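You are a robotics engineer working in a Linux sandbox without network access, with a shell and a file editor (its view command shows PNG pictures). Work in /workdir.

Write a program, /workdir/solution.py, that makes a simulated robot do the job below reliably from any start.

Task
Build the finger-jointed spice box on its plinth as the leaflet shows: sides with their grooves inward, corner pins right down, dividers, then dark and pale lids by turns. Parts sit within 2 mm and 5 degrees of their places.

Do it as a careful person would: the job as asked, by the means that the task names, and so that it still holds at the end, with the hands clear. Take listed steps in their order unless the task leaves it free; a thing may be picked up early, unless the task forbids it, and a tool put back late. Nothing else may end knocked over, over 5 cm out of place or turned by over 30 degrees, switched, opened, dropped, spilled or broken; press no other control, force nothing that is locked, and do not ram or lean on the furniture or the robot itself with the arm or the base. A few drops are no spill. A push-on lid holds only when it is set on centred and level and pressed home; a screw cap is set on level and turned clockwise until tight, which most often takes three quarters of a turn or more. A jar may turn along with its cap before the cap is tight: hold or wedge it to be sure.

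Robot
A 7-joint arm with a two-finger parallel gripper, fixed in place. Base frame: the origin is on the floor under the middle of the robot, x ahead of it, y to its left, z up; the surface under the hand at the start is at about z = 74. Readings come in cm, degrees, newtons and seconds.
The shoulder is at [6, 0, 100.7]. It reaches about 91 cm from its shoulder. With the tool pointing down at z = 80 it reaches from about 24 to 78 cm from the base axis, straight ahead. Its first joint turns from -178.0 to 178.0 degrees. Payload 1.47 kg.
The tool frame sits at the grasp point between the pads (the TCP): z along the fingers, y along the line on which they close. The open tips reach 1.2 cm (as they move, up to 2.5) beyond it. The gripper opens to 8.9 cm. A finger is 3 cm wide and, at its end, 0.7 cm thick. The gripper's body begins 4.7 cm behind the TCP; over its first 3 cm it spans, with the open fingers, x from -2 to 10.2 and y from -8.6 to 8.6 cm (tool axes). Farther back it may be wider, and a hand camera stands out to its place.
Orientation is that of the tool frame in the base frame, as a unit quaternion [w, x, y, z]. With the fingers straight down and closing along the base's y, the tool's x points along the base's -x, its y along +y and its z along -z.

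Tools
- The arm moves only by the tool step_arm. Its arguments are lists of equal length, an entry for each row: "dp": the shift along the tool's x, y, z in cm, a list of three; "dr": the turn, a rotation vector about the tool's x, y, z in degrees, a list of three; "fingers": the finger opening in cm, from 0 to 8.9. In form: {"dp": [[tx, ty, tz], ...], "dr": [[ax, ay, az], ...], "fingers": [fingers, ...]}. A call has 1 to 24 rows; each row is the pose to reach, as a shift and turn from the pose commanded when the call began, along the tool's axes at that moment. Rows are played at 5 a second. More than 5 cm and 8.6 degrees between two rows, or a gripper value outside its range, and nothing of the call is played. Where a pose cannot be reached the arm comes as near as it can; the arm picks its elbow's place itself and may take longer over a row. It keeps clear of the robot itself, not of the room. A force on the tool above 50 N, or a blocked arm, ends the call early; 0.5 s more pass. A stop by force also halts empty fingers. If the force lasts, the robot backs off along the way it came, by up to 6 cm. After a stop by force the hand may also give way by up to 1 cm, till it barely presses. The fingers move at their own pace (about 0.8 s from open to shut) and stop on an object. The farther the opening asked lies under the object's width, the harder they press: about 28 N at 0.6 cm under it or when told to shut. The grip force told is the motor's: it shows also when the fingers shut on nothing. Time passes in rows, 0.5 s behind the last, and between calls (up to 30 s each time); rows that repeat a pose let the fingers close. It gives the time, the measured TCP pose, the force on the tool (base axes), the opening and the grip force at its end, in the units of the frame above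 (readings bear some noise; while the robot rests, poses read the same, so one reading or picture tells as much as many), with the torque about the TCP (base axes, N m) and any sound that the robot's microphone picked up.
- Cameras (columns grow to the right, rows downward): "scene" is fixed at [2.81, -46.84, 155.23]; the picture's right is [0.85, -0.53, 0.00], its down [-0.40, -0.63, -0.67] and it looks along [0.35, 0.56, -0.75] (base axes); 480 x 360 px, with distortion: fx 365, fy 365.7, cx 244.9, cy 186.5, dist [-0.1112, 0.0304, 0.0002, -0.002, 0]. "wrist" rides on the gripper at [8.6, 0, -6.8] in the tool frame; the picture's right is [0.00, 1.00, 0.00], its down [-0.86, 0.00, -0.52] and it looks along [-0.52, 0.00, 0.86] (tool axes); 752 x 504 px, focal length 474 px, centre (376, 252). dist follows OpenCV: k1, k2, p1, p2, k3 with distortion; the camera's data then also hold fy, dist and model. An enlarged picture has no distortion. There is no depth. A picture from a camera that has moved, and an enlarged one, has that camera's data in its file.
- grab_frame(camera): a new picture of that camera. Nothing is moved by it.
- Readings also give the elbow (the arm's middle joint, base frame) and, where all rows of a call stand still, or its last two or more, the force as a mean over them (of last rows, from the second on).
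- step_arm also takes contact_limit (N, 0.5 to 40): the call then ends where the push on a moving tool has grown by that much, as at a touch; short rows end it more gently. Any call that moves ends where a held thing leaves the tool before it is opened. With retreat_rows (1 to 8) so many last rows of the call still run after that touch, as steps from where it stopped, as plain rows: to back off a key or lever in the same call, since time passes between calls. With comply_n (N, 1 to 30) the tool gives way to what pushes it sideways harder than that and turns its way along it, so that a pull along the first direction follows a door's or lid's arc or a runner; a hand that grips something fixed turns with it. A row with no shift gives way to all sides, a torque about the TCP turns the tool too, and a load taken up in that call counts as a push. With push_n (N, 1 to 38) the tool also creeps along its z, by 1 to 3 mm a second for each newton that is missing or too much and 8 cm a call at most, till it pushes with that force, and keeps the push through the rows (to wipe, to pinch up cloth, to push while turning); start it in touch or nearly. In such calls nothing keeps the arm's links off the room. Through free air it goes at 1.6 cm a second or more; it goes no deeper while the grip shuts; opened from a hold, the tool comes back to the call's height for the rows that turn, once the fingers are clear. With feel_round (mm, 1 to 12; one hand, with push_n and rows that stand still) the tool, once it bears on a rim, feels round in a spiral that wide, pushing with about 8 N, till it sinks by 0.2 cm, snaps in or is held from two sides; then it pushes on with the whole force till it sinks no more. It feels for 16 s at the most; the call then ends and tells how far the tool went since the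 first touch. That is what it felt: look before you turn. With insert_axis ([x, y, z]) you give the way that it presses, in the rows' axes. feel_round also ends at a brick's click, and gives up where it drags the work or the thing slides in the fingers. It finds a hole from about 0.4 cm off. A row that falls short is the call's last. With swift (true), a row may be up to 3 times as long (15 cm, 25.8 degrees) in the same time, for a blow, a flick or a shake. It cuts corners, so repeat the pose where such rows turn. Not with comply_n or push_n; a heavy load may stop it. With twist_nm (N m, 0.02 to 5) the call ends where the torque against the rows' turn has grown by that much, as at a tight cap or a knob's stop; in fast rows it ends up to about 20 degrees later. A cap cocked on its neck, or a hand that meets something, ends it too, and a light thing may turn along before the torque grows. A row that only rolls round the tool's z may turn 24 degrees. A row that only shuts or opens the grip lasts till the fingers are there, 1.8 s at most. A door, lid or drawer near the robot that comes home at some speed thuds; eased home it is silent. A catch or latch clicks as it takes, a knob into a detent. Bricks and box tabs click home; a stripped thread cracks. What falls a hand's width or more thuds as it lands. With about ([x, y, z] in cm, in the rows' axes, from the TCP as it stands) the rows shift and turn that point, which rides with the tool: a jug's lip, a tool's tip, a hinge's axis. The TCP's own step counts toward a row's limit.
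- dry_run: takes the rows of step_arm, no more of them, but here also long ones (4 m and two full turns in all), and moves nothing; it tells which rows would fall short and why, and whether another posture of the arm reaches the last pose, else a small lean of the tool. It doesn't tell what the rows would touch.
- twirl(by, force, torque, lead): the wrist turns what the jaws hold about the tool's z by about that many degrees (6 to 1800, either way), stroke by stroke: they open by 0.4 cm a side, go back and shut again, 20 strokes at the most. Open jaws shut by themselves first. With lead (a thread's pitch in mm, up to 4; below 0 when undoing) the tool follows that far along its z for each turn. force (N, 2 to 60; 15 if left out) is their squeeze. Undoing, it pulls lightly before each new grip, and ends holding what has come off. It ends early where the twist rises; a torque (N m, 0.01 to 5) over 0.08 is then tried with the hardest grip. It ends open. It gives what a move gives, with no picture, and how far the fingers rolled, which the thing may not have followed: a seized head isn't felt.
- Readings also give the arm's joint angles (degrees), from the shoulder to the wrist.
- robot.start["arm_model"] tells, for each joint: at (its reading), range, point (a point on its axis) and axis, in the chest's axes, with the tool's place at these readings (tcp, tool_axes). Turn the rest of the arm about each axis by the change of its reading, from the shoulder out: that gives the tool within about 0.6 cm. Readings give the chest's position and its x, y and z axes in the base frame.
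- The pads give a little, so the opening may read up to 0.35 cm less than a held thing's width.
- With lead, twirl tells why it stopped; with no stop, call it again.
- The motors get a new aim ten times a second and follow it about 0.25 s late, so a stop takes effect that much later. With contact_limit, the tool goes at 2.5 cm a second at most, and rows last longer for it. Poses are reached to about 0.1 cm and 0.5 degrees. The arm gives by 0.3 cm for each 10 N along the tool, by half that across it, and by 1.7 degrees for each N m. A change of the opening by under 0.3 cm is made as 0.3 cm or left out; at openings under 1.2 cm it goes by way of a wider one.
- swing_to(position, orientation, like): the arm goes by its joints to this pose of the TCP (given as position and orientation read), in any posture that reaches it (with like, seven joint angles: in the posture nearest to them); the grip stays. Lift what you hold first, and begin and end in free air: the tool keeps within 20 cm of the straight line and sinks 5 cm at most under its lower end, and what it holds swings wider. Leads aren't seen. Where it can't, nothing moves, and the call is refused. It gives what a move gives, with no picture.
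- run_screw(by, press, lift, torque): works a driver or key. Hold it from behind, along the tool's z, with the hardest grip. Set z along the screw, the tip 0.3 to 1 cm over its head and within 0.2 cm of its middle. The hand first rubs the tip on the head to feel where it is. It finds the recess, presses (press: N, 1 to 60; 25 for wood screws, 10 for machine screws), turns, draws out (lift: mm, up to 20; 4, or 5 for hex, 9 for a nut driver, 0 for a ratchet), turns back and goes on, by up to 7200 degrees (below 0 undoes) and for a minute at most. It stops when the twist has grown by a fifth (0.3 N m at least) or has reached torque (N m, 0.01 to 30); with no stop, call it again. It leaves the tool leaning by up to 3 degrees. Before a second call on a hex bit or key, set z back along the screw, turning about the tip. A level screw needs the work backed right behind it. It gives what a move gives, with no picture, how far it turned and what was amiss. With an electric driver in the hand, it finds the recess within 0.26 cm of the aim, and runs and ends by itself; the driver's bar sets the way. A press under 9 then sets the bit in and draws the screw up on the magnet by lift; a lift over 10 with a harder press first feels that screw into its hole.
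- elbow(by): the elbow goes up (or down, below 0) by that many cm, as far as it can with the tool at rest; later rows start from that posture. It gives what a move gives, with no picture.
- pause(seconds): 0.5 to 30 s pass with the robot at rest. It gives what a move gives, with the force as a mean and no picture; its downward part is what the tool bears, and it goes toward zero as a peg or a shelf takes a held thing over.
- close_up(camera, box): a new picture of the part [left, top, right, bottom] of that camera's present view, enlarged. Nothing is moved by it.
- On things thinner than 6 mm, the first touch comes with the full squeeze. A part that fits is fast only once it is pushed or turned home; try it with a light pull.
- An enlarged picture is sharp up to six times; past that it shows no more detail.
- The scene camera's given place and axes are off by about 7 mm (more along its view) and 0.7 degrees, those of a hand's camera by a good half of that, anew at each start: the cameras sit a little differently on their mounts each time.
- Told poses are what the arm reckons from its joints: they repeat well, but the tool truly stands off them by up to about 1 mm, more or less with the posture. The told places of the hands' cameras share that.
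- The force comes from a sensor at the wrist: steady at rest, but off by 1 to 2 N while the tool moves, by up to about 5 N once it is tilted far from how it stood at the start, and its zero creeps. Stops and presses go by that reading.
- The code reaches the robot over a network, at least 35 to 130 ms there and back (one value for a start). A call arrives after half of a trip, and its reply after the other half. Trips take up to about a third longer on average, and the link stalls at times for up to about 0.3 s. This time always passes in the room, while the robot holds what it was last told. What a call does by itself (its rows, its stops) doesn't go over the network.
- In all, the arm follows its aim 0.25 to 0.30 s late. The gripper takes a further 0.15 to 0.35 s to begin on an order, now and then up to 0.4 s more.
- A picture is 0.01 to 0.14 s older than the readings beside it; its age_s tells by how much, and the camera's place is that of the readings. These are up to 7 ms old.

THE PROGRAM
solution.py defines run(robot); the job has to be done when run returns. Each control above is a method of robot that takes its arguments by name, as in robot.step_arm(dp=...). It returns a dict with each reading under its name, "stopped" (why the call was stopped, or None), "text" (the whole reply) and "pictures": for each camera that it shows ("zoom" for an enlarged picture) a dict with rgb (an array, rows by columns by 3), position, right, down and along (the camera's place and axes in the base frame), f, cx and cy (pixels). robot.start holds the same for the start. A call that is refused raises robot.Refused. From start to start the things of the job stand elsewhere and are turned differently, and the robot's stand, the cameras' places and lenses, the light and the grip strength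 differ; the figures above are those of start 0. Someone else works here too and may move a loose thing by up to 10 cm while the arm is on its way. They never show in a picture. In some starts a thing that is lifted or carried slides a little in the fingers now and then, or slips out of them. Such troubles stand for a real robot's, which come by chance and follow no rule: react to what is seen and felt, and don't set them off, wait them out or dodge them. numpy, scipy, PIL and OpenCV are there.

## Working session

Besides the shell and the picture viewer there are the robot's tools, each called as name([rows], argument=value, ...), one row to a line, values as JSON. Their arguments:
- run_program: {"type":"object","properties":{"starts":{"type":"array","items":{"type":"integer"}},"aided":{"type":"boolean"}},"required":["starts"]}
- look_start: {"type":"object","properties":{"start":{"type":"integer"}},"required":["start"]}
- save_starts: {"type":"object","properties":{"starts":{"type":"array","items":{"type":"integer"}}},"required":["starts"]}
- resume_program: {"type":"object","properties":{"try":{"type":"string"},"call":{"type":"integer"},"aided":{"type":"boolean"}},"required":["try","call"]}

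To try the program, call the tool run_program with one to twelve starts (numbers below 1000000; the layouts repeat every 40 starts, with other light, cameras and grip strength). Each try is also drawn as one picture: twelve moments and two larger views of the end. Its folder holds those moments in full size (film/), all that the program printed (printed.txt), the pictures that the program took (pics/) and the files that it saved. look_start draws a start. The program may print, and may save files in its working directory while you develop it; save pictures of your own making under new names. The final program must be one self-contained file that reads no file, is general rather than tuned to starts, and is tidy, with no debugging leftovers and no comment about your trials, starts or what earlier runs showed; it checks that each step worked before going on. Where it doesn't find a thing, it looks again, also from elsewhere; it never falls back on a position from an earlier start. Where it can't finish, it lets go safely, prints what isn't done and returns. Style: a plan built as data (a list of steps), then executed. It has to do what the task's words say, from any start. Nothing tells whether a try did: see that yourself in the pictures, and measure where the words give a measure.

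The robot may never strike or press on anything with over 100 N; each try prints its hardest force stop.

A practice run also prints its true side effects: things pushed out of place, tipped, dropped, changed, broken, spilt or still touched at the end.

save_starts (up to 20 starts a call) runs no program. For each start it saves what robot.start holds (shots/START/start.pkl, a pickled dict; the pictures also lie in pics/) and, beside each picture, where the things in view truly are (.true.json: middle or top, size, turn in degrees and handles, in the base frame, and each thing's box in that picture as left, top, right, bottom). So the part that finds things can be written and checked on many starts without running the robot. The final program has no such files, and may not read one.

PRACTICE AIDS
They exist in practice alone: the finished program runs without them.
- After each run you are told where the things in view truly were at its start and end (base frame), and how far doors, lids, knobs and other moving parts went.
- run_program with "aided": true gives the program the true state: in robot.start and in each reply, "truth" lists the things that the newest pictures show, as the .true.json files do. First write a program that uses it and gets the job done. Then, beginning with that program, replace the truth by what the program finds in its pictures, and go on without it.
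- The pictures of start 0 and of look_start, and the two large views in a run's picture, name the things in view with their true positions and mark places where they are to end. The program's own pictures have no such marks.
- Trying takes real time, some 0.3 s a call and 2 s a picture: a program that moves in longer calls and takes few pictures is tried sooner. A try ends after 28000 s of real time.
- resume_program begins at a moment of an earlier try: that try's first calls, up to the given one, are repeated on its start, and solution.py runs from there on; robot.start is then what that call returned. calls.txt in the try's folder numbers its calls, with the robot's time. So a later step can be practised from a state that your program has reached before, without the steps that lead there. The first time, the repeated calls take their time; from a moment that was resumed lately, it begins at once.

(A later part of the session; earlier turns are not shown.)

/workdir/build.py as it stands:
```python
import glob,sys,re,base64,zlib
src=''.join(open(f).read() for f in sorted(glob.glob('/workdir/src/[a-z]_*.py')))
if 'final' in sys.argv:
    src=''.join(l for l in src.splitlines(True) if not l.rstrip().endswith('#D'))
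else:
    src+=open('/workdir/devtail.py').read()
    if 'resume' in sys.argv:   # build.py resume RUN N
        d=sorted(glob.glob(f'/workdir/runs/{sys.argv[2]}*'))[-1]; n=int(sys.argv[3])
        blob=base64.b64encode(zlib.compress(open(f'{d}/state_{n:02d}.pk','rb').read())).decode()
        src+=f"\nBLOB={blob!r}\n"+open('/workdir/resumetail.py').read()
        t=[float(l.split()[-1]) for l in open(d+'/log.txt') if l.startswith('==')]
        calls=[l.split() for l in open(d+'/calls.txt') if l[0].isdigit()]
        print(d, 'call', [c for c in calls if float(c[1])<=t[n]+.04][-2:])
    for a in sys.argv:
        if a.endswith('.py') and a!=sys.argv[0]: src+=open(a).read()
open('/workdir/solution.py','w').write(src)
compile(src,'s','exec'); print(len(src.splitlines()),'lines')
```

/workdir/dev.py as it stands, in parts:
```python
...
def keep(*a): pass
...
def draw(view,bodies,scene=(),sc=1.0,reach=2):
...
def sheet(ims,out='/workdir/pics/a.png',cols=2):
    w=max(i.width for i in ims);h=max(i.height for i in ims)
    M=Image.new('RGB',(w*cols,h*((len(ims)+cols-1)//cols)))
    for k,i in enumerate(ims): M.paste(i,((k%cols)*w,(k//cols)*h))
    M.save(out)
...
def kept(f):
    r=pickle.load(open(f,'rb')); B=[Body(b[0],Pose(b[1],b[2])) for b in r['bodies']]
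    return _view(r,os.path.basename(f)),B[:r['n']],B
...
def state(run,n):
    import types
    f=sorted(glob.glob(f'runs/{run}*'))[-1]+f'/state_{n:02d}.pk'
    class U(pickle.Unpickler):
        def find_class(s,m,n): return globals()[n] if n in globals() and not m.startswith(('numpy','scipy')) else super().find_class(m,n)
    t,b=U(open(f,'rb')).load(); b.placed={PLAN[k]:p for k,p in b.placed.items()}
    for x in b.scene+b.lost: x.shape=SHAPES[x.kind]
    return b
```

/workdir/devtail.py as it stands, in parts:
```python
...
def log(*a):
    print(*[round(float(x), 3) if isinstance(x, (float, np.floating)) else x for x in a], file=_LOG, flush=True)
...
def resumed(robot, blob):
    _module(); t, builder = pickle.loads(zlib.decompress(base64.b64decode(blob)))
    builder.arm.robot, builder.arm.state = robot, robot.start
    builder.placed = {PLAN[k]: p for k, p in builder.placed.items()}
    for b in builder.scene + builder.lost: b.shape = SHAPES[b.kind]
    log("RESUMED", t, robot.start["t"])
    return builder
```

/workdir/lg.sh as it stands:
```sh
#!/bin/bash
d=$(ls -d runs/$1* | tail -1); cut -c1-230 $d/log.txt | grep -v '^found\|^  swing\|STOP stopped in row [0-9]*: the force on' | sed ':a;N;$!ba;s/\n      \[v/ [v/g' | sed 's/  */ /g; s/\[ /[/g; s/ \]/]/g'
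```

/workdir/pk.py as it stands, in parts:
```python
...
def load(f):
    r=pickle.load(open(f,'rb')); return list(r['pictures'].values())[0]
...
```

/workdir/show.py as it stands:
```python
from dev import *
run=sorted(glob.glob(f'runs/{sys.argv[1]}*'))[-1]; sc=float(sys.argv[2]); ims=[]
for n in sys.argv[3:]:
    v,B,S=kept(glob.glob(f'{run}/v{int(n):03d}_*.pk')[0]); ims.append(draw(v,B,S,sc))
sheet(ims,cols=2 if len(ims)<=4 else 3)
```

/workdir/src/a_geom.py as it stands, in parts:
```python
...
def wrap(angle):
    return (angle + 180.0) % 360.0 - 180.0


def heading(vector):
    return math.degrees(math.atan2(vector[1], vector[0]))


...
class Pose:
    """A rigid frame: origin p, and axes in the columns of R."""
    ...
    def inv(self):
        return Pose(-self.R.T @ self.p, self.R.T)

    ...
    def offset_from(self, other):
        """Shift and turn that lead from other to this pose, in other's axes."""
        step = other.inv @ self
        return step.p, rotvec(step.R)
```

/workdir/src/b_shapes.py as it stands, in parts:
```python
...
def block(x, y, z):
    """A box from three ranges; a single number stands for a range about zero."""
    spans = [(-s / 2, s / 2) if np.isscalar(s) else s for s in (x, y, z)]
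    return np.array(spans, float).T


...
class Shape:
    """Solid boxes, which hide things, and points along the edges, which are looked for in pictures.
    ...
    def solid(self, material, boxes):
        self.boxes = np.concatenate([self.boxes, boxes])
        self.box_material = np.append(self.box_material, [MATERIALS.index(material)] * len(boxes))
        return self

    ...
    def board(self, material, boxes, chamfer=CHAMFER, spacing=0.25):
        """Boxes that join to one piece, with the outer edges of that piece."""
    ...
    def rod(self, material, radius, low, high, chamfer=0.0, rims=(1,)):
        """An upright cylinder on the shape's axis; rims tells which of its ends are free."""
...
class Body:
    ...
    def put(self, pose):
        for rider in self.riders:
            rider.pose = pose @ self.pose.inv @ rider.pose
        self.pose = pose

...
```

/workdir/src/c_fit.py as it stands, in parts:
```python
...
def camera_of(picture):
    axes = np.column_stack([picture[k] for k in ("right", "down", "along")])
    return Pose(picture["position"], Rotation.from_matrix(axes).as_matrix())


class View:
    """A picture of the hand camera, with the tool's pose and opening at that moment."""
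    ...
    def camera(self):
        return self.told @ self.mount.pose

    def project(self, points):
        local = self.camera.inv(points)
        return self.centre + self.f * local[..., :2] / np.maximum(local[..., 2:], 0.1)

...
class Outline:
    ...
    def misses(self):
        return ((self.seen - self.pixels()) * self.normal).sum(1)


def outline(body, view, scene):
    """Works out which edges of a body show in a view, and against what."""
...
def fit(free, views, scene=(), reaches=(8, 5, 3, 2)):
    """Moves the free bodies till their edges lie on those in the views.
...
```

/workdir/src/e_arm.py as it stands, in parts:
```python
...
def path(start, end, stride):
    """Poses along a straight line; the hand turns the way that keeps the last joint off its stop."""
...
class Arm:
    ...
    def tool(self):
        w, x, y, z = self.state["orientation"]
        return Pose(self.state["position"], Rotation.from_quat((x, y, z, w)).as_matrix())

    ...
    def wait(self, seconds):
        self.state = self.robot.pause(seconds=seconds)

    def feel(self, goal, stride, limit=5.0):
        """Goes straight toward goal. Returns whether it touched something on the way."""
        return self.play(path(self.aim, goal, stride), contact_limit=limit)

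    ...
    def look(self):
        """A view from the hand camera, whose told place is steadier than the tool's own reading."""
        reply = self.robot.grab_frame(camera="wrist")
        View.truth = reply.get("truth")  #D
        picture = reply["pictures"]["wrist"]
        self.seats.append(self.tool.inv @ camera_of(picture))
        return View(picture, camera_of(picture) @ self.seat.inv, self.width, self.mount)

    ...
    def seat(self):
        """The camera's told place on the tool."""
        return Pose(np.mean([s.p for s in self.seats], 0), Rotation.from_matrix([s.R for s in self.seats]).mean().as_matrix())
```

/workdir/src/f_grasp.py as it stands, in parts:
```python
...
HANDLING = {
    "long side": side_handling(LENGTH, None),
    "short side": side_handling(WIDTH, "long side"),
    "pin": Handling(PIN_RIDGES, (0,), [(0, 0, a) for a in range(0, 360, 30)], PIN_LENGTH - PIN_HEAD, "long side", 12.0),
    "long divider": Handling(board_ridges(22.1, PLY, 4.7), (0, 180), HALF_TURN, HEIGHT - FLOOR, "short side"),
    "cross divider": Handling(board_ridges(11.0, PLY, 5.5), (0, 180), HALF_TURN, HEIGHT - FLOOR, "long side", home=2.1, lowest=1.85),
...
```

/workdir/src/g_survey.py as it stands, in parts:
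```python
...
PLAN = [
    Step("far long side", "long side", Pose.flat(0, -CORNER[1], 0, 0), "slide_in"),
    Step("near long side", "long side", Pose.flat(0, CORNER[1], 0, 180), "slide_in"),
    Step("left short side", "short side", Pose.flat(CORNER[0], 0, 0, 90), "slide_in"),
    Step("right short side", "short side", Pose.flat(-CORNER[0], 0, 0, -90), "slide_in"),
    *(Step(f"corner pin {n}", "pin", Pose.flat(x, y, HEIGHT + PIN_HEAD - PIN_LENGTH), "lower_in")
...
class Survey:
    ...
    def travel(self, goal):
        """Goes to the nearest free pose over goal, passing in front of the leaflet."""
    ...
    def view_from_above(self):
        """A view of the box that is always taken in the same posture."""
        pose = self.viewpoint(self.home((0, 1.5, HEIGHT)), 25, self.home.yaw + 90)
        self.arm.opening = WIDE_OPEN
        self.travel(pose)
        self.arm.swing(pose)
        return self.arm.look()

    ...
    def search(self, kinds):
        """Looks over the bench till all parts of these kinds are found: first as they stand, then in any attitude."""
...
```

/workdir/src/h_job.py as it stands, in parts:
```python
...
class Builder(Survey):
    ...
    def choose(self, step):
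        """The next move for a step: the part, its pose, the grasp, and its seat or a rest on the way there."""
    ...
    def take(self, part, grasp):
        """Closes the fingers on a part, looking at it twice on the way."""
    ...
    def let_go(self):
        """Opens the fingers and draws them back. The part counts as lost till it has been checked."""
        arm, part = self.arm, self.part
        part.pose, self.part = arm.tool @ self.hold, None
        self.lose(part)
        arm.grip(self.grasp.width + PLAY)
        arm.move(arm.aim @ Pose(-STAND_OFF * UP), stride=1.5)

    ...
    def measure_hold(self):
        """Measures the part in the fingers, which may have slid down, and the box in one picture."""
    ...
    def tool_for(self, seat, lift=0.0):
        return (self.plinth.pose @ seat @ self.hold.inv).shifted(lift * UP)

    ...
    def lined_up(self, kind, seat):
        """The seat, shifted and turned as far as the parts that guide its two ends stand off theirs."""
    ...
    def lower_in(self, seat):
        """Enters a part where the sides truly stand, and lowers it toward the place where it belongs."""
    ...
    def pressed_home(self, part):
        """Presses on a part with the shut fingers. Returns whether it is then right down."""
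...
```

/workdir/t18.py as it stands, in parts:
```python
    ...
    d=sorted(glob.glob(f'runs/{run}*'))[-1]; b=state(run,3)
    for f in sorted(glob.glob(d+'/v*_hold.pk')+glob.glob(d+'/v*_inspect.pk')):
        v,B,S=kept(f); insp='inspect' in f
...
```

View /workdir/pics/a.png

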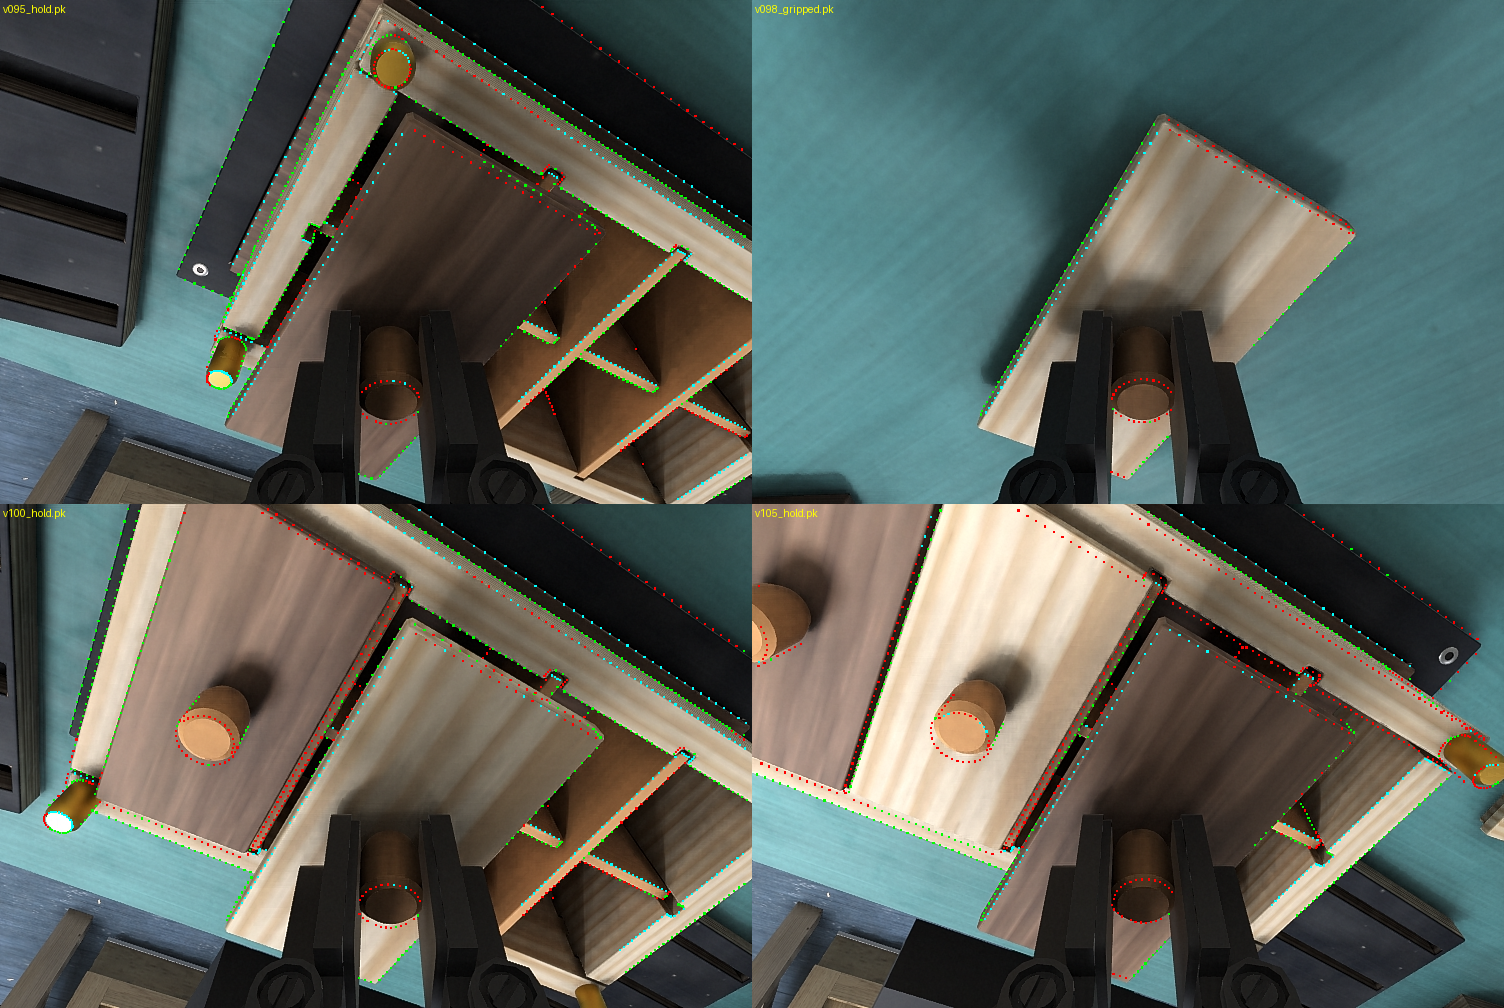

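```bash
cd /workdir && export OMP_NUM_THREADS=1; cat > t19.py <<'EOF'
from dev import *
ims=[]
for f in ('019_start44/v098_gripped','019_start44/v097_sight','019_start44/v100_hold'):
    v,B,S=kept(f'runs/{f}.pk'); im=draw(v,B[:1],S,6)
    for c in ((5.4,2.7,1.3),(5.4,-2.7,1.3),(-5.4,2.7,1.3),(-5.4,-2.7,1.3),(0,0,2.8)):
        u=(v.project(B[0].pose(c))+.5)*6; r=200 if c[0] else 330
        ims.append(im.crop((u[0]-r,u[1]-r,u[0]+r,u[1]+r)).resize((400,400)))
sheet(ims,cols=5)
EOF
python3 t19.py
```

```text
(no output)
```

View /workdir/pics/a.png

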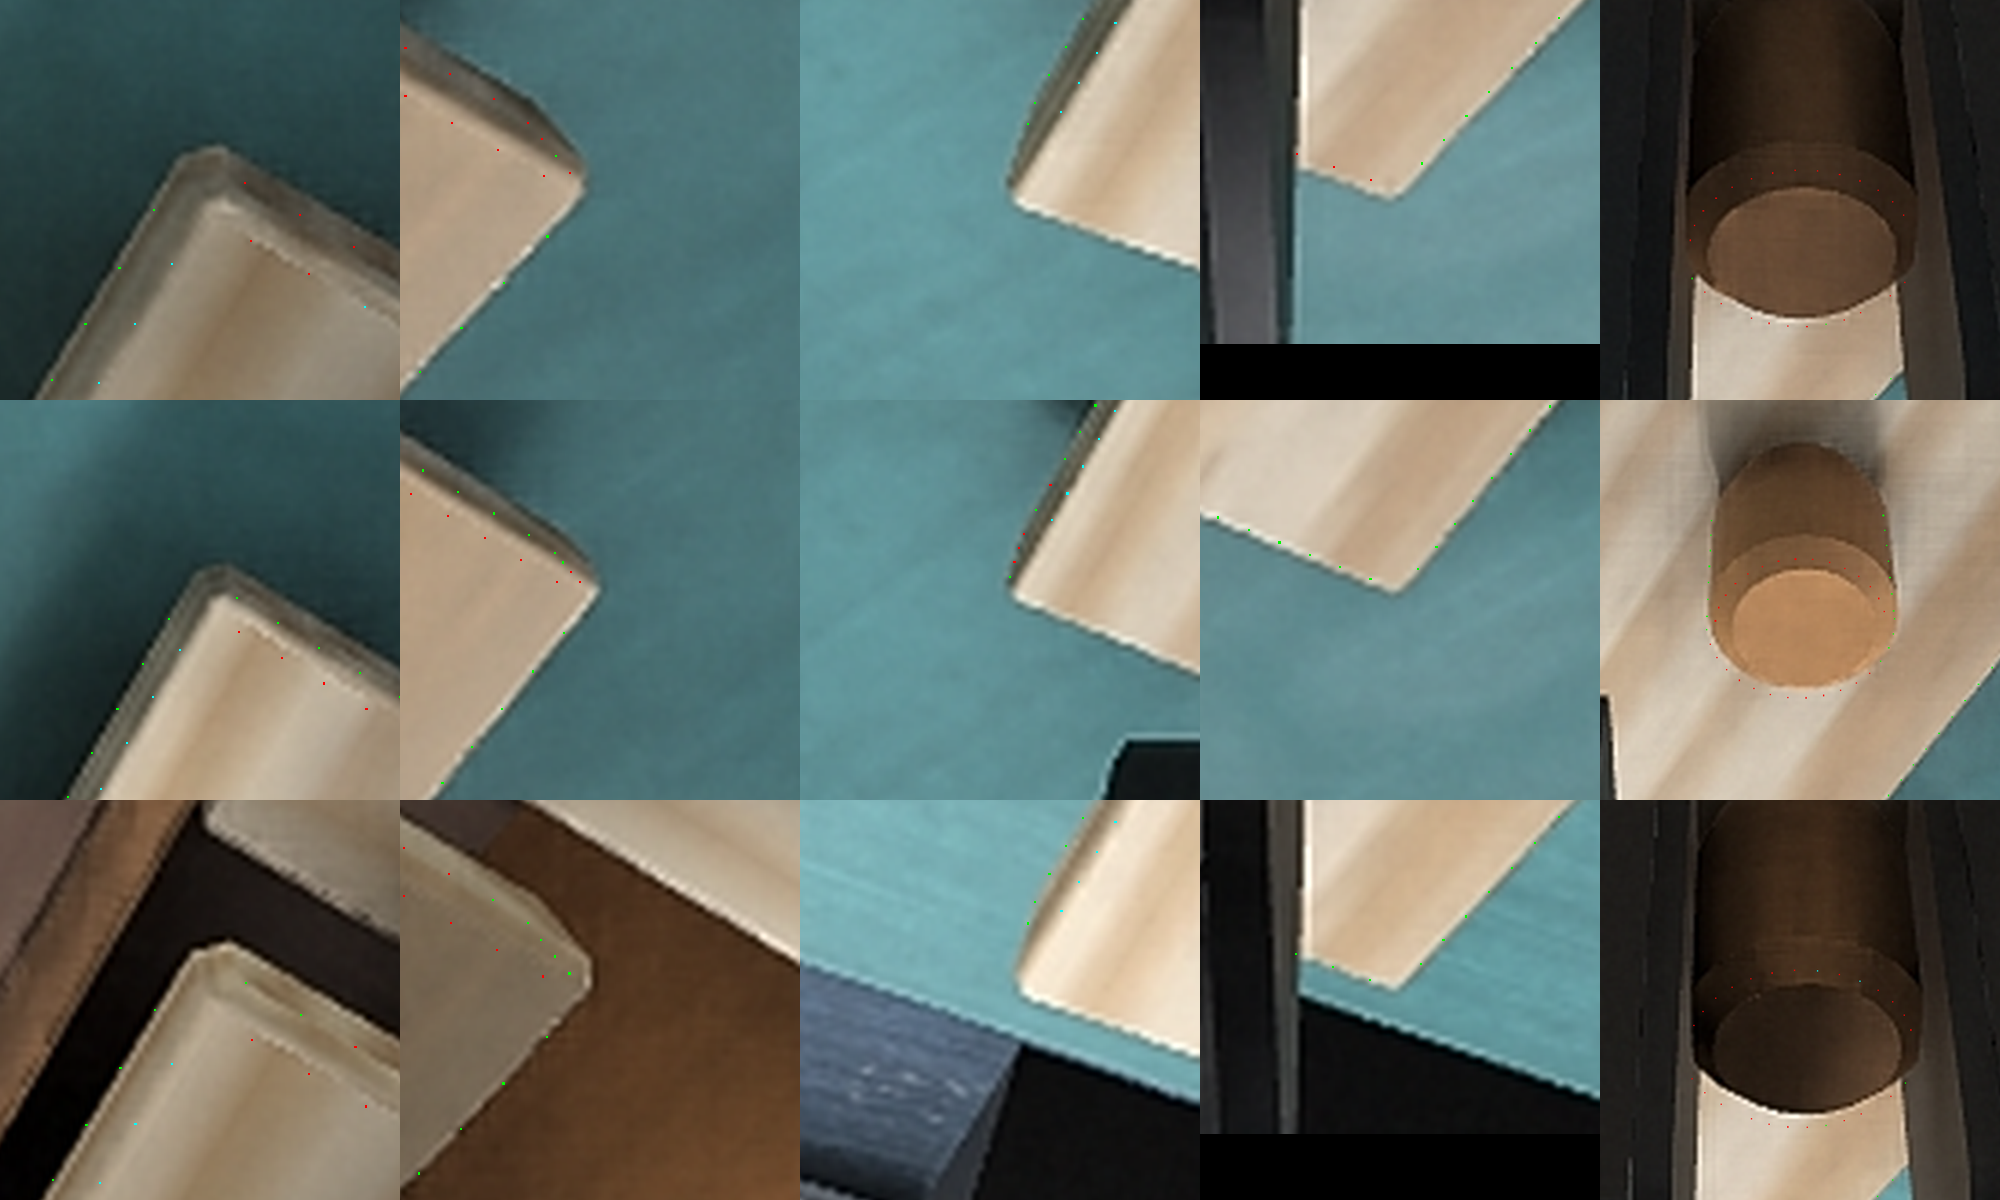

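```bash
cd /workdir && export OMP_NUM_THREADS=1; cat > t20.py <<'EOF'
from dev import *
from multiprocessing import Pool
G=[]
for s in (44,45,46,47):
    for f in sorted(glob.glob(f'runs/019_start{s}/v*_gripped.pk')):
        v,B,S=kept(f)
        if not B[0].kind.endswith('lid'): continue
        n=int(os.path.basename(f)[1:4]); vs=[kept(f'runs/019_start{s}/v{k:03d}_sight.pk')[0] for k in (n-2,n-1)]
        G.append((B[0],vs,v))
def make(mat,L,W,c,lo,top,kt,kc,kr):
    sh=Shape().board(mat,[block(L,W,(lo,top))],c); sh.solid(mat,[block(10.16,4.76,(0,lo))]); return sh.rod('beech',kr,top,kt,kc)
def score(P):
    tot=[];z=[]
    for b,vs,v in G[::2]+G[1::4]:
        sh=make('walnut' if 'dark' in b.kind else 'pine',*P)
        c=Body(b.kind,b.pose,sh); fit({c:(.3,.3,.2,.05,.05,1)},vs,[],(5,3,2))
        for w in vs:
            l=outline(c,w,[c]); l.search(4); m=np.where(l.found,np.abs(l.misses()),4); g=l.weight>.5
            tot.append(np.mean(np.minimum(m[g],2.5)**2))
        z.append(c.pose.p[2]-b.pose.p[2])
    return np.mean(tot),np.mean(z)
P=[10.8,5.4,.08,.6,1.3,3.3,.15,.8]; st=[.05,.03,.03,.06,0,.06,.04,.02]
with Pool(2) as p:
    best=score(P); print(best)
    for it in range(5):
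        for k in range(8):
            if not st[k]: continue
            C=[[x+(d*st[k] if j==k else 0) for j,x in enumerate(P)] for d in (-1,1)]
            for c,s in zip(C,p.map(score,C)):
                if s[0]<best[0]: best,P=s,c
        print(np.round(P,3),best,flush=True)
        if it>=2: st=[s/2 for s in st]
EOF
time python3 t20.py
```

```text
(np.float64(0.8953849997158209), np.float64(-0.0006841214324211364))
[10.8   5.4   0.05  0.66  1.3   3.24  0.15  0.78] (np.float64(0.7905536167843371), np.float64(-0.0248336761706985))
[10.8   5.4   0.08  0.66  1.3   3.24  0.15  0.78] (np.float64(0.7774461040896172), np.float64(0.020205263822848707))
[10.8   5.4   0.08  0.66  1.3   3.24  0.15  0.78] (np.float64(0.7774461040896172), np.float64(0.020205263822848707))
[10.775  5.385  0.08   0.69   1.3    3.24   0.15   0.78 ] (np.float64(0.7538439618460927), np.float64(0.06393040151122402))
[10.775  5.385  0.08   0.69   1.3    3.24   0.15   0.78 ] (np.float64(0.7538439618460927), np.float64(0.06393040151122402))
real	0m23.139s
user	0m39.441s
sys	0m0.451s
```

```bash
cd /workdir && export OMP_NUM_THREADS=1; cat > t21.py <<'EOF'
exec(open('t20.py').read().split('P=[10.8')[0])
for L in (10.8,10.85,10.9,10.95,11.0,11.1):
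    print(L,[np.round(score([L,W,c,.6,1.3,3.3,.15,.8]),2) for W,c in ((5.4,.08),(5.4,.12),(5.44,.12))])
# signed misses per edge
from collections import defaultdict
R=defaultdict(list)
for b,vs,v in G:
    c=Body(b.kind,b.pose); fit({c:(.3,.3,.02,.05,.05,1)},vs,[],(5,3,2))
    for w in vs[1:]:
        l=outline(c,w,[c]); l.search(7); eye=c.pose.inv(w.camera.p); d=np.linalg.norm(l.local-eye,axis=1)
        for p,m,f,wt in zip(l.local,l.misses()*d/w.f,l.found,l.weight):
            if not f: continue
            if p[2]>1.4: key=('knob','rim' if p[2]>3.1 else 'flank',wt>.5,(p@eye-p[2]*eye[2])>0.0)
            elif abs(p[0])>5.28: key=('end','cam' if p[0]*eye[0]>0 else 'away',p[2]>1,wt>.5)
            else: key=('long','cam' if p[1]*eye[1]>0 else 'away',p[2]>1,wt>.5)
            R[(b.kind,)+key].append(m)
for k in sorted(R): print(k,len(R[k]),np.percentile(R[k],[25,50,75]).round(3))
EOF
python3 t21.py
```

```text
10.8 [array([ 0.9, -0. ]), array([0.97, 0.06]), array([ 1.02, -0.01])]
10.85 [array([ 0.93, -0.02]), array([1.01, 0.03]), array([ 0.95, -0.04])]
10.9 [array([ 1.01, -0.06]), array([ 1.11, -0.01]), array([ 0.98, -0.06])]
10.95 [array([ 1.16, -0.08]), array([ 1.33, -0.04]), array([ 1.07, -0.08])]
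11.0 [array([ 1.37, -0.1 ]), array([ 1.55, -0.04]), array([ 1.21, -0.11])]
11.1 [array([ 1.98, -0.11]), array([ 2.02, -0.06]), array([ 1.77, -0.12])]
('dark lid', 'end', 'away', np.False_, np.True_) 5 [-0.144 -0.045 -0.035]
('dark lid', 'end', 'away', np.True_, np.True_) 95 [0.018 0.034 0.042]
('dark lid', 'end', 'cam', np.False_, np.True_) 150 [-0.037 -0.015  0.   ]
('dark lid', 'end', 'cam', np.True_, np.False_) 132 [0.011 0.089 0.143]
('dark lid', 'end', 'cam', np.True_, np.True_) 62 [-0.007  0.004  0.018]
('dark lid', 'knob', 'flank', np.True_, np.False_) 84 [-0.067 -0.042 -0.004]
('dark lid', 'knob', 'flank', np.True_, np.True_) 2 [-0.051 -0.045 -0.04 ]
('dark lid', 'knob', 'rim', np.False_, np.True_) 119 [-0.124  0.067  0.118]
('dark lid', 'knob', 'rim', np.True_, np.False_) 127 [-0.069 -0.031 -0.012]
('dark lid', 'knob', 'rim', np.True_, np.True_) 9 [-0.015  0.001  0.018]
('dark lid', 'long', 'away', np.True_, np.True_) 280 [0.002 0.006 0.01 ]
('dark lid', 'long', 'cam', np.False_, np.True_) 258 [-0.117 -0.005  0.001]
('dark lid', 'long', 'cam', np.True_, np.False_) 248 [-0.034 -0.026 -0.004]
('dark lid', 'long', 'cam', np.True_, np.True_) 58 [-0.002  0.004  0.012]
('pale lid', 'end', 'away', np.False_, np.True_) 6 [-0.129 -0.113 -0.04 ]
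('pale lid', 'end', 'away', np.True_, np.True_) 67 [0.012 0.019 0.03 ]
('pale lid', 'end', 'cam', np.False_, np.True_) 146 [-0.003  0.002  0.005]
('pale lid', 'end', 'cam', np.True_, np.False_) 132 [-0.007  0.017  0.115]
('pale lid', 'end', 'cam', np.True_, np.True_) 58 [-0.02   0.006  0.046]
('pale lid', 'knob', 'flank', np.True_, np.False_) 94 [-0.018 -0.003  0.025]
('pale lid', 'knob', 'flank', np.True_, np.True_) 4 [0.005 0.021 0.033]
('pale lid', 'knob', 'rim', np.False_, np.True_) 106 [-0.144 -0.107  0.092]
('pale lid', 'knob', 'rim', np.True_, np.False_) 123 [-0.039 -0.022 -0.008]
('pale lid', 'knob', 'rim', np.True_, np.True_) 15 [-0.013 -0.007  0.006]
('pale lid', 'long', 'away', np.True_, np.True_) 306 [-0.004  0.001  0.006]
('pale lid', 'long', 'cam', np.False_, np.True_) 299 [-0.017 -0.005  0.003]
('pale lid', 'long', 'cam', np.True_, np.False_) 285 [-0.031 -0.02  -0.015]
('pale lid', 'long', 'cam', np.True_, np.True_) 43 [-0.015 -0.006 -0.   ]
```

```bash
cd /workdir && export OMP_NUM_THREADS=1; cat > t22.py <<'EOF'
from dev import *
from collections import defaultdict
R=defaultdict(list)
for run in sys.argv[1:]:
    d=sorted(glob.glob(f'runs/{run}*'))[-1]; b=state(run,3)
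    for f in sorted(glob.glob(d+'/v*_hold.pk')):
        v,B,S=kept(f); pl=B[1]; pl.riders=B[2:]
        if len(pl.riders)<4: continue
        out=[]
        for fz in (0.05,0.001):
            pl.put(b.home); fit({pl:(0.08,0.08,fz,0,0,.1)},[v],list(dict.fromkeys(B+S)),(5,3,2)); out.append(pl.pose.offset_from(b.home)[0])
        yaw=round(wrap(heading(v.tool.R[:,1])-90-b.home.yaw)/45)*45%360
        R[(B[0].kind[-3:],yaw)].append(np.concatenate(out))
for k in sorted(R): print(k,len(R[k]),np.mean(R[k],0).round(2),np.std(R[k],0).round(2))
EOF
python3 t22.py 019_start44 019_start45 019_start46 019_start47
```

```text
('der', 0) 2 [-0.07 -0.01  0.04 -0.06 -0.    0.  ] [0.02 0.01 0.   0.02 0.01 0.  ]
('der', 90) 24 [-0.02 -0.06  0.03 -0.01 -0.05  0.  ] [0.04 0.03 0.04 0.03 0.02 0.  ]
('der', 180) 15 [-0.04 -0.01  0.01 -0.04 -0.    0.  ] [0.05 0.03 0.02 0.04 0.02 0.  ]
('lid', 0) 2 [ 0.04 -0.01  0.04  0.05 -0.    0.  ] [0.02 0.   0.   0.02 0.   0.  ]
('lid', 45) 2 [-0.   -0.03  0.02  0.   -0.02 -0.  ] [0.01 0.02 0.02 0.02 0.02 0.  ]
('lid', 90) 4 [ 0.   -0.09  0.02 -0.   -0.09  0.  ] [0.02 0.01 0.02 0.02 0.01 0.  ]
('lid', 135) 22 [-0.01 -0.07  0.03 -0.   -0.06  0.  ] [0.02 0.03 0.03 0.02 0.03 0.  ]
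('lid', 180) 2 [-0.02 -0.03  0.04 -0.02 -0.02  0.  ] [0.01 0.02 0.   0.01 0.01 0.  ]
('pin', 90) 16 [ 0.02 -0.    0.01  0.02  0.    0.  ] [0.03 0.03 0.03 0.03 0.04 0.  ]
('pin', 135) 16 [-0.02 -0.03  0.02 -0.03 -0.02  0.  ] [0.03 0.04 0.03 0.03 0.04 0.  ]
```

```bash
cd /workdir && export OMP_NUM_THREADS=1; cat resumetail.py; cat > entrytest.py <<'EOF'

def run(robot):
    b = resumed(robot, BLOB); arm = b.arm
    step = next(s for s in PLAN if s not in b.placed)
    move = b.choose(step); move.part.pose = move.pose; b.take(move.part, move.grasp)
    mouth, entry = b.lined_up(step.kind, move.goal), HANDLING[step.kind].entry
    b.travel(b.tool_for(mouth)); b.measure_hold(); arm.move(b.tool_for(mouth, entry + 1.8)); b.measure_hold()
    def rd(): return np.concatenate([mouth.R.T @ b.home.R.T @ arm.force, 10 * mouth.R.T @ b.home.R.T @ arm.state["wrist_torque"]])
    for x, y in ((0, 0), (.1, 0), (-.1, 0), (0, .1), (0, -.1), (.2, 0), (-.2, 0), (0, .2), (0, -.2), (.3, 0), (-.3, 0), (0, .3), (0, 0)):
        top = mouth @ Pose((x, y, 0))
        arm.move(b.tool_for(top, entry + 1.0)); r0 = rd(); out = []
        for d in (0.2, 0.5):
            t = arm.feel(b.tool_for(top, entry - d), 0.12, 6); out += [t, rd() - r0]
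        arm.wait(1.0); out.append(rd() - r0)
        log((x, y), *out)
        arm.move(b.tool_for(top, entry + 1.0)); keep(arm.look(), "hold", [b.part], b.scene)
EOF
python3 build.py resume 019_start44 8 entrytest.py
```

```text
def run(robot):
    builder = resumed(robot, BLOB)
    print("undone", [s.name for s in builder.build()])
    builder.view_from_above()
/workdir/runs/019_start44 call [['279', '483.7', 's', 'swing_to'], ['280', '485.0', 's', 'step_arm']]
1638 lines
```

resume_program(try="019_start44", call=281)

```text
start 44: the program ran to its end; ended at 614 s after 93 calls; force stops 0; side effects: spice spine is still touched; picture: runs/021_start44/film.png
truly, at the start (base frame, cm): long finger-jointed side middle [42.5, 51.7, 77.4], turned 100.0 degrees; short finger-jointed side middle [31.3, 49.8, 77.4], turned 100.0 degrees; long finger-jointed side middle [48.2, 52.7, 77.4], turned 100.0 degrees; short finger-jointed side middle [36.9, 50.7, 77.4], turned 100.0 degrees; long divider middle [53.6, 53.6, 76.7], turned -80.0 degrees; cross divider middle [31.9, -2.2, 77.1], turned -96.0 degrees; cross divider middle [36.6, -2.7, 77.1], turned -96.0 degrees; cross divider middle [41.4, -3.2, 77.1], turned -96.0 degrees; brass corner pin middle [30.7, -19.7, 78.8], turned -84.0 degrees; brass corner pin middle [35.5, -19.2, 78.8], turned -84.0 degrees; brass corner pin middle [31.2, -24.5, 78.8], turned -84.0 degrees; brass corner pin middle [36.0, -24.0, 78.8], turned -84.0 degrees; walnut bay lid middle [66.8, 1.7, 75.6], turned -125.0 degrees; pine bay lid middle [52.4, -9.0, 75.6], turned -82.0 degrees; walnut bay lid middle [46.5, -21.7, 75.6], turned 153.0 degrees; pine bay lid middle [65.7, -18.0, 75.6], turned 112.0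 degrees
truly, at the end (base frame, cm): long finger-jointed side middle [52.7, 20.3, 79.3], turned 90.0 degrees; short finger-jointed side middle [46.7, 8.8, 79.3], turned 0.0 degrees; long finger-jointed side middle [40.9, 20.2, 79.3], turned -90.0 degrees; short finger-jointed side middle [46.9, 31.7, 79.3], turned -180.0 degrees; long divider middle [46.8, 20.2, 85.4], turned -90.0 degrees; cross divider middle [31.9, -2.2, 77.1], turned -96.0 degrees; cross divider middle [36.6, -2.7, 77.1], turned -96.0 degrees; cross divider middle [41.4, -3.2, 77.1], turned -96.0 degrees; brass corner pin middle [40.9, 31.7, 79.6], turned -24.0 degrees; walnut bay lid middle [66.8, 1.7, 75.6], turned -125.0 degrees; pine bay lid middle [52.4, -9.0, 75.6], turned -82.0 degrees; walnut bay lid middle [46.5, -21.7, 75.6], turned 153.0 degrees; walnut plinth middle [46.8, 20.3, 75.8], turned -90.0 degrees; leaflet middle [72.3, 31.4, 87.3], turned -86.0 degrees; small slotted board middle [36.6, -2.7, 74.9], turned -96.0 degrees; slotted board middle [42.3, 51.7, 74.9], turned -80.0 degrees
```

```bash
cd /workdir && export OMP_NUM_THREADS=1; ./lg.sh 021_start44 | tail -18; python3 show.py 021_start44 0.5 6 9 11 12 14 15 16 17 18
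```

```text
 sight 0.91 [-0.01 -0. -0.] [-0.02 -0.05 0.04] [v002]
 gripped 0.48 24.5 [0.3 -0.6 0.6] [v003]
 lined up [0.02 0.01 -0.] [-0.02 0.04 -0.]
 hold 0.57 [-0. -0.04 -0.] [-0. 0. 0.] box 1.0 [0. -0.02 0.02] [0. 0. -0.02] [v004]
 hold 0.49 [0. -0. -0.] [-0. 0. 0.] box 0.0 [0. -0. 0.01] [-0. 0. -0.01] [v005]
(0, 0) False [-0.2 -0.1 0.4 0.1 -0.2 0.] False [0.2 0. -0. 0.1 0.4 -0.] [0.2 -0.1 0.2 0.2 0.4 -0.] [v006]
(0.1, 0) False [-0.1 -0.1 0.1 0.3 -0.3 -0.] False [-0.5 -0.2 0.2 0.5 -0.5 -0.1] [-0.4 -0.3 0.2 0.5 -0.6 -0.1] [v007]
(-0.1, 0) False [-0.2 -0. 0.5 -0.1 -0.5 0.] False [-0.2 -0.1 0.3 0.1 -0.3 0.] [-0.3 -0.1 0.3 0.2 -0.5 0.] [v008]
(0, 0.1) False [0.6 -1.7 4.3 -0.5 0.5 -0.6] True [0.3 -0.4 1.1 -0.1 0.7 0.1] [0.2 -0.5 0.8 -0.1 0.4 -0.2] [v009]
(0, -0.1) False [0.1 0.4 -0. 0. 0. 0.3] False [-0.1 0.3 -0. -0.1 -0.3 0.1] [-0.2 0.2 0. -0.3 -0.2 0.1] [v010]
(0.2, 0) False [-0.5 0.1 2. 0.1 -1.6 0.2] False [-1.1 0.2 2.2 -0.1 -1.9 0.2] [-0.6 -0. 1.8 -0.2 -1.6 0.] [v011]
(-0.2, 0) False [-0.1 -0. 0. -0.1 -0.2 0.] False [-0.1 0.3 0.2 -0.5 -0.2 0.1] [-0. 0.3 0.2 -0.5 -0.2 0.1] [v012]
(0, 0.2) False [-0.2 0.3 -0.5 -0.6 -0. 0.2] False [-0.7 -0. 1.7 -0.5 -2. -0.1] [-0.6 0.2 1.7 -0.3 -2. 0.1] [v013]
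(0, -0.2) False [-0.1 0.2 -0.2 0. -0.2 -0.1] False [-0.5 0.2 1.8 -0.1 -2.3 0.1] [-0.5 0.2 1.9 -0.1 -2.3 0.1] [v014]
(0.3, 0) False [-0.2 0.2 0.3 -0.3 -0.4 0.1] False [-0.1 -0. 1.7 0.1 -1.5 0.1] [-0.1 -0.1 1.9 0.3 -1.5 0.1] [v015]
(-0.3, 0) False [-0.1 0.1 0.1 -0.2 -0.3 0.] False [0. -0.3 0.8 -0.3 -0.7 -0.2] [0.1 -0.2 0.3 -0.2 0.1 0.1] [v016]
(0, 0.3) False [0.2 -0.1 -0.2 0.1 0.3 -0.1] False [-0.1 -0.4 1.9 0.1 -1.6 -0.4] [-0.1 -0.1 1.5 0.1 -1.1 0.] [v017]
(0, 0) False [0.1 0. -0.1 -0.1 0.2 0.1] False [-0.2 0.2 1.3 0. -1.2 0.2] [-0.2 0.2 1.7 -0.1 -1.5 0.2] [v018]
```

```bash
cd /workdir && export OMP_NUM_THREADS=1; cat > t23.py <<'EOF'
from dev import *
for run in sys.argv[1:]:
    d=sorted(glob.glob(f'runs/{run}*'))[-1]; b=state(run,3)
    f=sorted(glob.glob(d+'/v*_inspect.pk'))[-1]
    v,B,S=kept(f); sides=[x for x in B[1:] if x.kind.endswith('side')]; before=[p.pose for p in sides]
    lids=[Body(s.kind,b.datum@s.seat) for s in PLAN[-4:]]
    sup=fit({p:(0.2,0.2,0,0,0,1) for p in sides},[v],list(dict.fromkeys(B+S))+lids,(6,4,3,2))
    print(run,*[f"{p.pose.offset_from(q)[0][:2].round(2)}" for p,q in zip(sides,before)])
    # the plinth's own edges in the last picture
    g=sorted(glob.glob(d+'/pics/*wrist.png'))[-1]
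    j=json.load(open(g[:-4]+'.json')); j['rgb']=np.array(Image.open(g).convert('RGB'))
    w=View(j,camera_of(j)@b.arm.seat.inv,8.9,b.arm.mount)
    for x in (v,w):
        pl=Body('plinth',b.datum); fit({pl:(.2,.2,0,0,0,0)},[x],B[1:]+lids,(5,3,2)); print('   plinth',pl.pose.offset_from(b.datum)[0], 'camera',x.camera.p, x.camera.R[:,2])
EOF
python3 t23.py 019_start44 019_start45 019_start46 019_start47
```

```text
019_start44 [-0.01 -0.  ] [0. 0.] [0. 0.] [ 0.01 -0.  ]
   plinth [ 0.     0.001 -0.   ] camera [ 45.314  20.505 107.25 ] [ 0.     0.002 -1.   ]
   plinth [ 0.     0.016 -0.   ] camera [ 45.323  20.455 107.292] [-0.002  0.008 -1.   ]
019_start45 [-0.05 -0.  ] [ 0. -0.] [ 0. -0.] [ 0.01 -0.  ]
   plinth [-0.    -0.004 -0.   ] camera [ 28.041  49.864 106.588] [-0.004  0.004 -1.   ]
   plinth [ 0.     0.012 -0.   ] camera [ 28.079  49.864 106.519] [-0.008  0.004 -1.   ]
019_start46 [ 0.01 -0.  ] [-0.  0.] [-0.  0.] [ 0. -0.]
   plinth [-0.    -0.021 -0.   ] camera [ 40.141  10.455 106.988] [-0.001  0.01  -1.   ]
   plinth [ 0.    -0.006 -0.   ] camera [ 40.082  10.434 106.957] [ 0.003  0.008 -1.   ]
019_start47 [ 0. -0.] [-0.  0.] [ 0. -0.] [ 0.01 -0.  ]
   plinth [-0.     0.008 -0.   ] camera [ 45.048   5.352 106.836] [-0.001 -0.005 -1.   ]
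   plinth [-0.     0.007 -0.   ] camera [ 45.049   5.284 106.846] [-0.001 -0.004 -1.   ]
```

```bash
cd /workdir && export OMP_NUM_THREADS=1; cat > spreadtest.py <<'EOF'

def run(robot):
    b = resumed(robot, BLOB); arm = b.arm
    def check(tag, extra):
        view = b.view_from_above(); b.plinth.put(b.datum)
        top = {s: p for s, p in b.placed.items() if s.kind.endswith(("side", "lid"))}
        sup = fit({p: (0.2, 0.2, 0, 0, 0, 1) for p in top.values()}, [view], b.scene, (6, 4, 3, 2))
        log(tag, *[(((b.datum.inv @ p.pose).p - s.seat.p)[:2], round(float(sup[p]), 1)) for s, p in top.items()])
        keep(view, "inspect", list(top.values()), b.scene)
    check("start", [])
    for step in [s for s in PLAN if s not in b.placed]:
        move = b.choose(step); part = move.part; part.pose = move.pose; b.take(part, move.grasp)
        b.lower_in(move.goal); b.let_go(); part.pose = b.plinth.pose @ move.goal
        b.placed[step] = part; b.plinth.riders.append(b.lost.pop()); aim = arm.aim
        check("placed", [])
        b.travel(aim); b.plinth.put(b.home); b.pressed_home(part)
        check("pressed", [])
EOF
python3 build.py resume 019_start47 12 spreadtest.py
```

```text
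/workdir/runs/019_start47 call [['372', '627.8', 's', 'step_arm'], ['373', '632.7', 's', 'step_arm']]
1639 lines
```

```bash
cd /workdir && head -3 runs/021_start44/log.txt; sed -n 1,3p runs/019_start47/calls.txt; grep -n "^37[1-5] " runs/019_start47/calls.txt; grep "^==" runs/019_start47/log.txt | sed -n 12,14p
```

```text
RESUMED 485.0 485.1
choice 7.1 True [53.59 53.52 74.32] [  0.    0.  -80.2] grasp [0.41 0.   5.24] [  -0. -160.   -0.] 0.5 goal [ 0.  -0.   0.5] [  0.  -0. 180.]
  swing [41.3, 43.6, 2.0, 71.4, 18.8, 55.4, -66.7] None [-0.01 -0.03 -0.01]
1 0.1 s grab_frame
2 1.3 s step_arm
3 4.8 s swing_to
371:371 626.6 s step_arm
372:372 627.8 s step_arm
373:373 632.7 s step_arm
374:374 636.8 s step_arm
375:375 639.8 s step_arm
== cross divider 3 592.7
== dark lid on bay 1 632.7
== pale lid on bay 2 675.8
```

resume_program(try="019_start47", call=373)

```text
start 47: the program crashed; ended at 763 s after 79 calls; force stops 0; side effects: none; picture: runs/022_start47/film.png
truly, at the start (base frame, cm): long finger-jointed side middle [45.6, 38.4, 77.4], turned 91.0 degrees; short finger-jointed side middle [34.2, 38.3, 77.4], turned 91.0 degrees; long finger-jointed side middle [51.3, 38.5, 77.4], turned 91.0 degrees; short finger-jointed side middle [39.9, 38.4, 77.4], turned 91.0 degrees; long divider middle [56.8, 38.5, 76.7], turned -89.0 degrees; cross divider middle [33.5, -17.7, 77.1], turned -92.0 degrees; cross divider middle [38.3, -17.8, 77.1], turned -92.0 degrees; cross divider middle [43.1, -18.0, 77.1], turned -92.0 degrees; brass corner pin middle [30.7, -32.3, 78.8], turned -95.0 degrees; brass corner pin middle [35.5, -32.7, 78.8], turned -95.0 degrees; brass corner pin middle [30.3, -37.1, 78.8], turned -95.0 degrees; brass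 corner pin middle [35.1, -37.5, 78.8], turned -95.0 degrees; walnut bay lid middle [69.3, -23.2, 75.6], turned 4.0 degrees; pine bay lid middle [57.1, -16.8, 75.6], turned -71.0 degrees; walnut bay lid middle [47.1, -35.4, 75.6], turned -101.0 degrees; pine bay lid middle [57.5, -31.8, 75.6], turned 76.0 degrees
truly, at the end (base frame, cm): short finger-jointed side middle [46.9, -6.2, 79.3], turned 0.0 degrees; long finger-jointed side middle [40.9, 5.3, 79.3], turned -90.0 degrees; cross divider middle [46.9, 5.3, 79.5], turned 0.0 degrees; walnut bay lid middle [69.3, -23.2, 75.6], turned 4.0 degrees; pine bay lid middle [47.0, 8.1, 83.3], turned 0.0 degrees; walnut bay lid middle [46.9, 13.6, 83.3], turned 0.0 degrees; pine bay lid middle [57.5, -31.8, 75.6], turned 76.0 degrees; small slotted board middle [38.3, -17.8, 74.9], turned -92.0 degrees; leaflet middle [74.0, 11.6, 87.3], turned -89.0 degrees; walnut plinth middle [46.8, 5.3, 75.8], turned -90.0 degrees; die middle [64.8, -60.8, 75.5], turned -78.0 degrees; drilled pin block middle [32.9, -34.9, 75.8], turned -94.0 degrees; bobbin middle [55.8, -61.3, 75.6], turned -90.0 degrees
Traceback (most recent call last):
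  File "solution.py", line 1634, in run
    move = b.choose(step); part = move.part; part.pose = move.pose; b.take(part, move.grasp)
                                                                    ~~~~~~^^^^^^^^^^^^^^^^^^
  File "solution.py", line 1344, in take
    raise Trouble(f"the {part.kind} has been moved")
<run_path>.Trouble: the dark lid has been moved
```

```bash
cd /workdir && ./lg.sh 022_start47 | grep "^start\|^placed\|^pressed\|RESUMED\|lowered" | sed 's/array//g; s/[()]//g'
```

```text
RESUMED 632.7 632.7
start [0.04, -0.11], 0.8 [0.02, 0.01], 1.0 [0.05, -0.05], 0.9 [-0.02, -0.09], 0.9 [v001]
 lowered 0, 0, 0 True -0.218 [-0.3 0.2 0.8] [-0.02, -0.01, 0.01] aim-tool [-0.05 0.03 -0.03]
placed [0.05, -0.05], 0.8 [0.04, 0.05], 1.0 [0.05, 0.], 1.0 [0. , -0.05], 0.9 [0.09, -0.03], 0.7 [v007]
pressed [0.03, -0.07], 1.0 [0.02, 0.04], 1.0 [0.03, -0.], 1.0 [-0.02, -0.05], 0.9 [0.07, -0.03], 0.6 [v008]
 lowered 0, 0, 0 True -0.029 [-0.4 -0.2 1.2] [-0.01, -0.02, 0.01] aim-tool [-0.04 -0.03 -0.03]
placed [0.04, -0.07], 0.9 [0.04, 0.05], 1.0 [0.05, -0.01], 1.0 [-0.02, -0.06], 0.9 [0.08, -0.04], 0.7 [0.02, -0.08], 0.8 [v014]
pressed [0.05, -0.18], 0.8 [0.03, 0.04], 1.0 [0.1 , -0.05], 1.0 [-0.01, -0.08], 0.9 [0.14, -0.04], 0.7 [0.03, -0.2], 0.9 [v015]
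```

```bash
cd /workdir && export OMP_NUM_THREADS=1; ./lg.sh 022_start47 | tail -4; for s in 44 45 46 47; do ./lg.sh 019_start$s | grep "^==\|sight" | awk '/^==/{printf "\n%s %s:",$2,$3} /sight/{printf " %s",$2}' | tr '\n' ';'; echo; done; python3 show.py 022_start47 1.3 16 17
```

```text
pressed (array([0.05, -0.18]), 0.8) (array([0.03, 0.04]), 1.0) (array([0.1 , -0.05]), 1.0) (array([-0.01, -0.08]), 0.9) (array([0.14, -0.04]), 0.7) (array([0.03, -0.2]), 0.9) [v015]
choice 0.1 True [69.36 -23.35 74.04] [0. 0. -175.6] grasp [-0. 0. 4.23] [0. 180. 0.] 1.6 goal [-2.75 0. 5.4] [-0. -0. 90.]
 sight 0.55 [0.1 -0.14 -0.02] [-0.04 0.25 -0.15] [v016]
 sight 0.58 [0.07 -0.02 -0.06] [-0.03 0.8 -0.08] [v017]
;far long: 0.99 0.99;near long: 1.0 0.98;left short: 0.97 0.98;right short: 0.99 0.99;corner pin: 0.99 0.99;corner pin: 0.91 0.91;corner pin: 0.99 0.99;corner pin: 0.89 0.83;long divider: 1.0 0.9;long divider: 0.99 0.93;cross divider: 1.0 0.92;cross divider: 0.9 0.94;cross divider: 0.96 0.92;dark lid: 0.67 0.79;pale lid: 0.86 0.83;dark lid: 0.76 0.77;pale lid: 0.86 0.9
;far long: 0.99 0.98;near long: 0.99 0.99;left short: 0.93 0.96;right short: 0.99 0.96;corner pin: 0.97 0.96;corner pin: 0.88 0.9;corner pin: 0.92 0.89;corner pin: 1.0 0.99;long divider: 0.98 0.97;cross divider: 0.94 0.91;cross divider: 0.94 0.96;cross divider: 0.96 0.97;dark lid: 0.89 0.89;pale lid: 0.94 0.93;dark lid: 0.87 0.9;pale lid: 0.96 0.95
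;far long: 0.99 0.99;near long: 0.99 0.98;left short: 0.97 0.98;right short: 0.96 0.97;corner pin: 0.96 0.94;corner pin: 0.86 0.8;corner pin: 0.99 0.98;corner pin: 0.93 0.92;long divider: 1.0 0.99;cross divider: 0.97 0.97;cross divider: 1.0 0.99;cross divider: 1.0 1.0;dark lid: 0.82 0.8;pale lid: 0.93 0.95;dark lid: 0.87 0.9;pale lid: 0.95 0.91
;far long: 0.99 0.99;near long: 0.99 0.99;left short: 0.97 0.97;right short: 0.96 0.98;corner pin: 0.97 0.97;corner pin: 0.89 0.91;corner pin: 0.97 0.96;corner pin: 0.94 0.93;long divider: 1.0 0.98;cross divider: 0.94 0.91;cross divider: 0.99 0.95;cross divider: 0.97 1.0;dark lid: 0.89 0.87;pale lid: 0.92 0.93;dark lid: 0.82 0.81;pale lid: 0.87 0.92
```

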